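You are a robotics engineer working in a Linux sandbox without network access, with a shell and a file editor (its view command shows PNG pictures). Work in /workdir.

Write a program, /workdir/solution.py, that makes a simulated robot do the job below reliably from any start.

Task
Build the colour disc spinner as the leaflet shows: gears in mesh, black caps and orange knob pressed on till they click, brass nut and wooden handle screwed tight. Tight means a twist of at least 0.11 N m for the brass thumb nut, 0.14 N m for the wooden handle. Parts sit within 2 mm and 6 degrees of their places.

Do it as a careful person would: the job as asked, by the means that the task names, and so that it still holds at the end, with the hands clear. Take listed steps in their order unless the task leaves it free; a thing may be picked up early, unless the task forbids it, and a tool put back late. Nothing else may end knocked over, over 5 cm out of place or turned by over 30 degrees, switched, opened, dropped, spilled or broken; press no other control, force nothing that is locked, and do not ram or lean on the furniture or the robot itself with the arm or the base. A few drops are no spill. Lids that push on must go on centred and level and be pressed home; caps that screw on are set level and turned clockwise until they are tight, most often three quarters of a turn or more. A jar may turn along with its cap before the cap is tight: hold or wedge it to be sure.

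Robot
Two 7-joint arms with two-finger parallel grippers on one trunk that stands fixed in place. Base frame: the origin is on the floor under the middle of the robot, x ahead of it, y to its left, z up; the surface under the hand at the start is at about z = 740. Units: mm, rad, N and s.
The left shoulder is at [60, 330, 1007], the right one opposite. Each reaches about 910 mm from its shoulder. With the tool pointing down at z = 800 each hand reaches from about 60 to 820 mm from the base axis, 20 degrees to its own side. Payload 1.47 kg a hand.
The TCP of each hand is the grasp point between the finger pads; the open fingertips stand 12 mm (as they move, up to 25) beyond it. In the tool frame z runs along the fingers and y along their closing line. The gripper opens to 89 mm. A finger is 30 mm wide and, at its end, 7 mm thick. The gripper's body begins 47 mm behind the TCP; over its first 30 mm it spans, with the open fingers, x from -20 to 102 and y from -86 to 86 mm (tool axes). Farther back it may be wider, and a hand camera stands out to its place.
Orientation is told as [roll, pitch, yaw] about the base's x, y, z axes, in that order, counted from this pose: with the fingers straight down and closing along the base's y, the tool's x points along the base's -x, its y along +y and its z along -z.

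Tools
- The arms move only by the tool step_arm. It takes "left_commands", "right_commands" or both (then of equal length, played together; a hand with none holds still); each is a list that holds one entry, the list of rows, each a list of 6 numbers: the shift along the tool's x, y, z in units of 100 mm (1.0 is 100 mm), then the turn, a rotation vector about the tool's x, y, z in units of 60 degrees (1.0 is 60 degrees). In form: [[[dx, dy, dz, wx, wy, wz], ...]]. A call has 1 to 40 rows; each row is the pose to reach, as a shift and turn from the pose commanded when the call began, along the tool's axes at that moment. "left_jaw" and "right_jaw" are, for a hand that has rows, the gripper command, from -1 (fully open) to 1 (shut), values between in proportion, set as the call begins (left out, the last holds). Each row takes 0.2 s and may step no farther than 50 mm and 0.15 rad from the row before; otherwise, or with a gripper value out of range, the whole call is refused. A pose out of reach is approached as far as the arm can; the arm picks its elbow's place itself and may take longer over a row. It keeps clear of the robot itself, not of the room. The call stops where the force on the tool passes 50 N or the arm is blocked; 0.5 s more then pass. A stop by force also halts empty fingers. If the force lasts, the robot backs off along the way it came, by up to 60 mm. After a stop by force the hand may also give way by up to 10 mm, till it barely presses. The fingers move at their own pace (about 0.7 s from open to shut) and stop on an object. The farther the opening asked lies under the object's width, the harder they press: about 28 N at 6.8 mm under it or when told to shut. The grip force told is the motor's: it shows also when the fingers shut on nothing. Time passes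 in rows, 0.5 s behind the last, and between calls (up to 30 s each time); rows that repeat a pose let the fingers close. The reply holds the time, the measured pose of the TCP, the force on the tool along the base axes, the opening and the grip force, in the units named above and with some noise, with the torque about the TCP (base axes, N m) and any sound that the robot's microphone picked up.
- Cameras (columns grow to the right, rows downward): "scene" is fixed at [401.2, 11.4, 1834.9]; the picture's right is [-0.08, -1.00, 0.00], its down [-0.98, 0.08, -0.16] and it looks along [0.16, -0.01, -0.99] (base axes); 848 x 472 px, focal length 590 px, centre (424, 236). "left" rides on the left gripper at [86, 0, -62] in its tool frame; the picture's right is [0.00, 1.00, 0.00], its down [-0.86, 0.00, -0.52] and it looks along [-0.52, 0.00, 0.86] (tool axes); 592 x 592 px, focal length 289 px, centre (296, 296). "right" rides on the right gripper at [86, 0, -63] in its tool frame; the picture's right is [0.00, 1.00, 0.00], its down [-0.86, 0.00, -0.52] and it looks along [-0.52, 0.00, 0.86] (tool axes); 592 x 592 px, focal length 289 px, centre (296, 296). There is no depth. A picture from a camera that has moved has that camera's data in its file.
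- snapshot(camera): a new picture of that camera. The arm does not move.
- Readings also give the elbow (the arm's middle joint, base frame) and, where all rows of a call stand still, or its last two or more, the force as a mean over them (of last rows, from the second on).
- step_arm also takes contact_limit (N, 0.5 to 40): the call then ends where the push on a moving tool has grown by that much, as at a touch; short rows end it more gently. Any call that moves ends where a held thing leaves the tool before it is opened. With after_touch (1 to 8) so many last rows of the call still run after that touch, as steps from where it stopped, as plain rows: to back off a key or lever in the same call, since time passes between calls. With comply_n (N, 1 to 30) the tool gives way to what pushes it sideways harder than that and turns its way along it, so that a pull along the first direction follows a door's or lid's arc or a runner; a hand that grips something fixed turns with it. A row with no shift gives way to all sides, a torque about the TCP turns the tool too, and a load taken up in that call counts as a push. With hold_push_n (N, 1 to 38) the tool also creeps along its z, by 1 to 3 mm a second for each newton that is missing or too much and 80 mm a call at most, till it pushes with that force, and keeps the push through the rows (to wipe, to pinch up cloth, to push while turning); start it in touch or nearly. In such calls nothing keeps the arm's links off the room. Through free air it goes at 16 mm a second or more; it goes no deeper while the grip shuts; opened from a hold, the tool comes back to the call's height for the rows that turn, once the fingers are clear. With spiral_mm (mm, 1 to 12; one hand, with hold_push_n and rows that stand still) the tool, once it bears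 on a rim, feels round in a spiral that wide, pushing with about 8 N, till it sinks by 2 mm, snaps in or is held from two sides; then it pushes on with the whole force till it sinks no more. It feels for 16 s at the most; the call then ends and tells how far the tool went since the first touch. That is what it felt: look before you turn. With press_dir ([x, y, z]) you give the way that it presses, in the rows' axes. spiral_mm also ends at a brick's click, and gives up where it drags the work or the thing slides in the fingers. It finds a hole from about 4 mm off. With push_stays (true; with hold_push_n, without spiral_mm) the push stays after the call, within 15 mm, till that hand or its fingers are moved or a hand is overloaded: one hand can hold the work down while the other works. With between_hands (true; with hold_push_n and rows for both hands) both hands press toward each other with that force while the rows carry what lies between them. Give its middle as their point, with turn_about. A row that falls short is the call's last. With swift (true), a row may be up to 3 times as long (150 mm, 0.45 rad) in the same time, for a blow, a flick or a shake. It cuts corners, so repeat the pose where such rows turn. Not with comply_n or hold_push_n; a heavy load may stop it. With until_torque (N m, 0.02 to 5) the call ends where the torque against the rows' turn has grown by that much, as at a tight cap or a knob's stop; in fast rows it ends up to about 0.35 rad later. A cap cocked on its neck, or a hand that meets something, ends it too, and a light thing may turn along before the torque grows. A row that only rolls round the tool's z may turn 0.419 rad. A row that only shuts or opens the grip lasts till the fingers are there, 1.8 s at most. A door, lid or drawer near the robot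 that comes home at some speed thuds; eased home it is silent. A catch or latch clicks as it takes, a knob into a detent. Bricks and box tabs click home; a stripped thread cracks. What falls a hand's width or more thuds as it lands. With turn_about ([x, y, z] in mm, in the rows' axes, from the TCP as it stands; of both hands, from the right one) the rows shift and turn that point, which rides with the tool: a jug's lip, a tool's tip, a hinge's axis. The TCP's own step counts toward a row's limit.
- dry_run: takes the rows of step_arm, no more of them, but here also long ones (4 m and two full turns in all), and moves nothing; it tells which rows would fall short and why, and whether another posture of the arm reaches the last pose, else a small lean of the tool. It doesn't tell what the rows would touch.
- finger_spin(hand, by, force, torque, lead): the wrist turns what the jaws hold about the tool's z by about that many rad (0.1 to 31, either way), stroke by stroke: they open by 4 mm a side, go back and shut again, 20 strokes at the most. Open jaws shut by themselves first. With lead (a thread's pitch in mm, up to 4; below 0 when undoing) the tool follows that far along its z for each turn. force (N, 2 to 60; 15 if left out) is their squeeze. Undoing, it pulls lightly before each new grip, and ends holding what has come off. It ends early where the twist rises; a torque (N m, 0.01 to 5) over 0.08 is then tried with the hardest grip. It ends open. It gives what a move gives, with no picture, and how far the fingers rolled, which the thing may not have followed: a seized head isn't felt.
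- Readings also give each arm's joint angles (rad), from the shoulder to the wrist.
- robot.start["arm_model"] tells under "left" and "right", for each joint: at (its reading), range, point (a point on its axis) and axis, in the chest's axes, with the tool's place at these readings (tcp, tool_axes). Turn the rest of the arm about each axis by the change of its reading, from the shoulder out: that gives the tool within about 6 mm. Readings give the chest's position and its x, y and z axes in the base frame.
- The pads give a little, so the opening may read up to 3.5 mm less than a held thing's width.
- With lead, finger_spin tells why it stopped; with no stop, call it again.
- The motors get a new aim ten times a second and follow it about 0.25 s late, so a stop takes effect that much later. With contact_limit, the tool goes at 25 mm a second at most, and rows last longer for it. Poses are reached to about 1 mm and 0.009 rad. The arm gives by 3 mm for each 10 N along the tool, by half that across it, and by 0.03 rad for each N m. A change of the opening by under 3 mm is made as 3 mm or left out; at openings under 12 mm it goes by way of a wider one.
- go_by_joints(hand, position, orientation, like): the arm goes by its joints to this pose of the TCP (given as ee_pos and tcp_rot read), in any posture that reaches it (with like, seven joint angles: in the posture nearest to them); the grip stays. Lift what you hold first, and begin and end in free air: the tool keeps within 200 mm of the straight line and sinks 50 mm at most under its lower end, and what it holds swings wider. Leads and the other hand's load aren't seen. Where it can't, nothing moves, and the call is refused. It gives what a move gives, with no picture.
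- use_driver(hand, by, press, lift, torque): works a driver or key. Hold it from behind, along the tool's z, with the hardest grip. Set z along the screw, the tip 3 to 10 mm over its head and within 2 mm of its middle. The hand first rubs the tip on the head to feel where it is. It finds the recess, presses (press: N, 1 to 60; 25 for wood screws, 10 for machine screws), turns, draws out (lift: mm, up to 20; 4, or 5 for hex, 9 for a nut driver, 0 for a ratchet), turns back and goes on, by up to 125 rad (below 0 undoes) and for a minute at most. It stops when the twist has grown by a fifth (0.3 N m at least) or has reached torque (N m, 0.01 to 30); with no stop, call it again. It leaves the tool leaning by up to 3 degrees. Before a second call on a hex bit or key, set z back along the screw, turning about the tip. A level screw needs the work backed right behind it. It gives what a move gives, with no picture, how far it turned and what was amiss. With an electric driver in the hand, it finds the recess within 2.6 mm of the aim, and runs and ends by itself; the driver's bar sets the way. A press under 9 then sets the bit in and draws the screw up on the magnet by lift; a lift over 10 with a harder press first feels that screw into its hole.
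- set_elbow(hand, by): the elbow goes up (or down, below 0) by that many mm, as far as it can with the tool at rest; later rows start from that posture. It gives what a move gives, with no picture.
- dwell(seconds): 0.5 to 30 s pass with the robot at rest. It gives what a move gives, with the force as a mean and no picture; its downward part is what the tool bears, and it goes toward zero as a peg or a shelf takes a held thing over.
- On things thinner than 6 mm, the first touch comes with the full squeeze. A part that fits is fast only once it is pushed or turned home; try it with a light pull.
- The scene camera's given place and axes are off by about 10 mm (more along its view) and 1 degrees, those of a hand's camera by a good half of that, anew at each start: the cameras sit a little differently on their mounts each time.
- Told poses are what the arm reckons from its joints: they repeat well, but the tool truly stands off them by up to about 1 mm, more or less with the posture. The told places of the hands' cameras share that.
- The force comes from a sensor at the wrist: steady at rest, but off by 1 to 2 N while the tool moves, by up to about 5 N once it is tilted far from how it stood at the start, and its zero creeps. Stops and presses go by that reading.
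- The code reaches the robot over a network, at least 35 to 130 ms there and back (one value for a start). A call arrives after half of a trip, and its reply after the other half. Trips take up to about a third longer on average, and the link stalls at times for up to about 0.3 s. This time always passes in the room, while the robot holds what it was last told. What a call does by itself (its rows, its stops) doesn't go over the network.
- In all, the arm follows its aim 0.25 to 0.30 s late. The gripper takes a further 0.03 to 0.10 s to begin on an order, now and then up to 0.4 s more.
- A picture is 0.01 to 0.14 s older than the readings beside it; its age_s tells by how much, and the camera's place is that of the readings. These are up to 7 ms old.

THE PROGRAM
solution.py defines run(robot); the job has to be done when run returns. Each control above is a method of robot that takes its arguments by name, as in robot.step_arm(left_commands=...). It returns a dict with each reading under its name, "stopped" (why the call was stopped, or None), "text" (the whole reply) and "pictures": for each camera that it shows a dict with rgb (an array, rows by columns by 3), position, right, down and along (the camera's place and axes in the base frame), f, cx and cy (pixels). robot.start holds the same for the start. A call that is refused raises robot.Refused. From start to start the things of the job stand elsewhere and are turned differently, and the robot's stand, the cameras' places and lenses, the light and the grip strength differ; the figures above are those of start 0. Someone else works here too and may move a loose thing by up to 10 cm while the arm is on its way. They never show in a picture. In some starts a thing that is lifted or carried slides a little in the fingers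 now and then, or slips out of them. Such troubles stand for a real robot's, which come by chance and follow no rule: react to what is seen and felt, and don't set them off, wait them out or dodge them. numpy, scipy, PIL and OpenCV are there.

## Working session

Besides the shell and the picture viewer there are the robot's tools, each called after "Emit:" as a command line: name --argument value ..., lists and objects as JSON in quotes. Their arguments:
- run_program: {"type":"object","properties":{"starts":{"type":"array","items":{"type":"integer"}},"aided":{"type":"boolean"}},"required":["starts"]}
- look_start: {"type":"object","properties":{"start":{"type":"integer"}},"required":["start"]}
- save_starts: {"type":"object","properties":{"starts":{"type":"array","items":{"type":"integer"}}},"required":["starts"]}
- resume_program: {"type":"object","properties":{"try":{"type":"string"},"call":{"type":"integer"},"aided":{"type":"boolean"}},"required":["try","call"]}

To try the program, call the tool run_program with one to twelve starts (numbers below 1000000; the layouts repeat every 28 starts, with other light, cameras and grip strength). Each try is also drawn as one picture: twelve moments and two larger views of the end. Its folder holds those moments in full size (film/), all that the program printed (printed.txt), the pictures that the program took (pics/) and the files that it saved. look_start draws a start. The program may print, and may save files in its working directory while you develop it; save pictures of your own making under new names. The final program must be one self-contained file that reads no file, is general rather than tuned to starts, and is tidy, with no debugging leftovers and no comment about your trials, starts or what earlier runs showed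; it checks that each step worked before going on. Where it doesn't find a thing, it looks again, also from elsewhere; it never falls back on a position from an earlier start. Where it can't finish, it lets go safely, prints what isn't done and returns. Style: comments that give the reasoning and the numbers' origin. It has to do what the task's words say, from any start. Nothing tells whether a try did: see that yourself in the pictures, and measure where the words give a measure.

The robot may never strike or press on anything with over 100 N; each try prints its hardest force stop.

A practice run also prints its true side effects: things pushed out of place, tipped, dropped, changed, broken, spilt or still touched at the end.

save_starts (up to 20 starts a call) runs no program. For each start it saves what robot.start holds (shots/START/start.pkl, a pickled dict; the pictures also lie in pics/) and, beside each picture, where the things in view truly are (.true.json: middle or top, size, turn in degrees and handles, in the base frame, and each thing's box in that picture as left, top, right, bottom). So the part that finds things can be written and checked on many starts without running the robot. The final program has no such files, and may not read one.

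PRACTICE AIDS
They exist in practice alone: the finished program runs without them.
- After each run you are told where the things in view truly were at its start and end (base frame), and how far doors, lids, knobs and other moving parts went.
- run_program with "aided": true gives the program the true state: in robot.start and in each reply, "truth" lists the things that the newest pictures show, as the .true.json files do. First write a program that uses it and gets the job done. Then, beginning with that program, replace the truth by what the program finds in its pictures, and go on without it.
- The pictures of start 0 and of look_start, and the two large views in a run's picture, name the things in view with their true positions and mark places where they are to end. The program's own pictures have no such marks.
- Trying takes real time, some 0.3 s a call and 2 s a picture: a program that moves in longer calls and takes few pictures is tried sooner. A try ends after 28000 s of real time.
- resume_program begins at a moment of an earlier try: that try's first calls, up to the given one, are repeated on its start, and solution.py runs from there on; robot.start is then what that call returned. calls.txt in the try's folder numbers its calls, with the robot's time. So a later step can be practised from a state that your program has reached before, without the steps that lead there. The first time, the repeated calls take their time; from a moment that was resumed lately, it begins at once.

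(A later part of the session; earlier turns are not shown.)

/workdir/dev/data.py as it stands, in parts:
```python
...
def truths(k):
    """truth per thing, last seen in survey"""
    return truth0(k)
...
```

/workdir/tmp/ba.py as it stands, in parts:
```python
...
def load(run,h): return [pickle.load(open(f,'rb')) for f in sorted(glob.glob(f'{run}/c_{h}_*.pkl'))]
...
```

```bash
cd /workdir; cp solution.py tmp/x_far.py; cp tmp/solution_v6_clean.py solution.py; cmp solution.py runs/038_start255/solution.py && echo "final file restored"
```

```text
final file restored
```

```bash
cd /workdir; cmp solution.py tmp/solution_v6_clean.py && cmp solution.py runs/038_start291/solution.py && echo "identical to the tested file"; grep -nE "^(import|from) " solution.py; grep -nE "\bopen\(|pickle|truth|sys\.path|imwrite|np\.(load|save)" solution.py; python3 - <<'E'
import pickle
T=pickle.load(open('/workdir/tmp/truths.pkl','rb'))
for s in (255,256,257,258,259,260):
    print(s,[(t['name'][:10],[round(c) for c in t['centre'][:2]]) for t in T[s%28] if 'board' in t['name'] or 'tray' in t['name']])
E
```

```text
identical to the tested file
10:from contextlib import contextmanager, suppress
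11:from functools import cache, cached_property, partial
12:from itertools import product
14:import cv2
15:import numpy as np
16:from scipy import ndimage
17:from scipy.spatial.transform import Rotation
255 [('gear parts', [615, 354]), ('disc parts', [626, -233]), ('grey tray', [635, -485])]
256 [('gear parts', [664, 288]), ('disc parts', [680, -288]), ('grey tray', [685, -535])]
257 [('gear parts', [632, 203]), ('disc parts', [640, -380]), ('grey tray', [635, -635])]
258 [('gear parts', [686, 193]), ('disc parts', [675, -390]), ('grey tray', [686, -637])]
259 [('gear parts', [685, 300]), ('disc parts', [680, -288]), ('grey tray', [685, -535])]
260 [('gear parts', [630, 238]), ('disc parts', [633, -340]), ('grey tray', [635, -585])]
```

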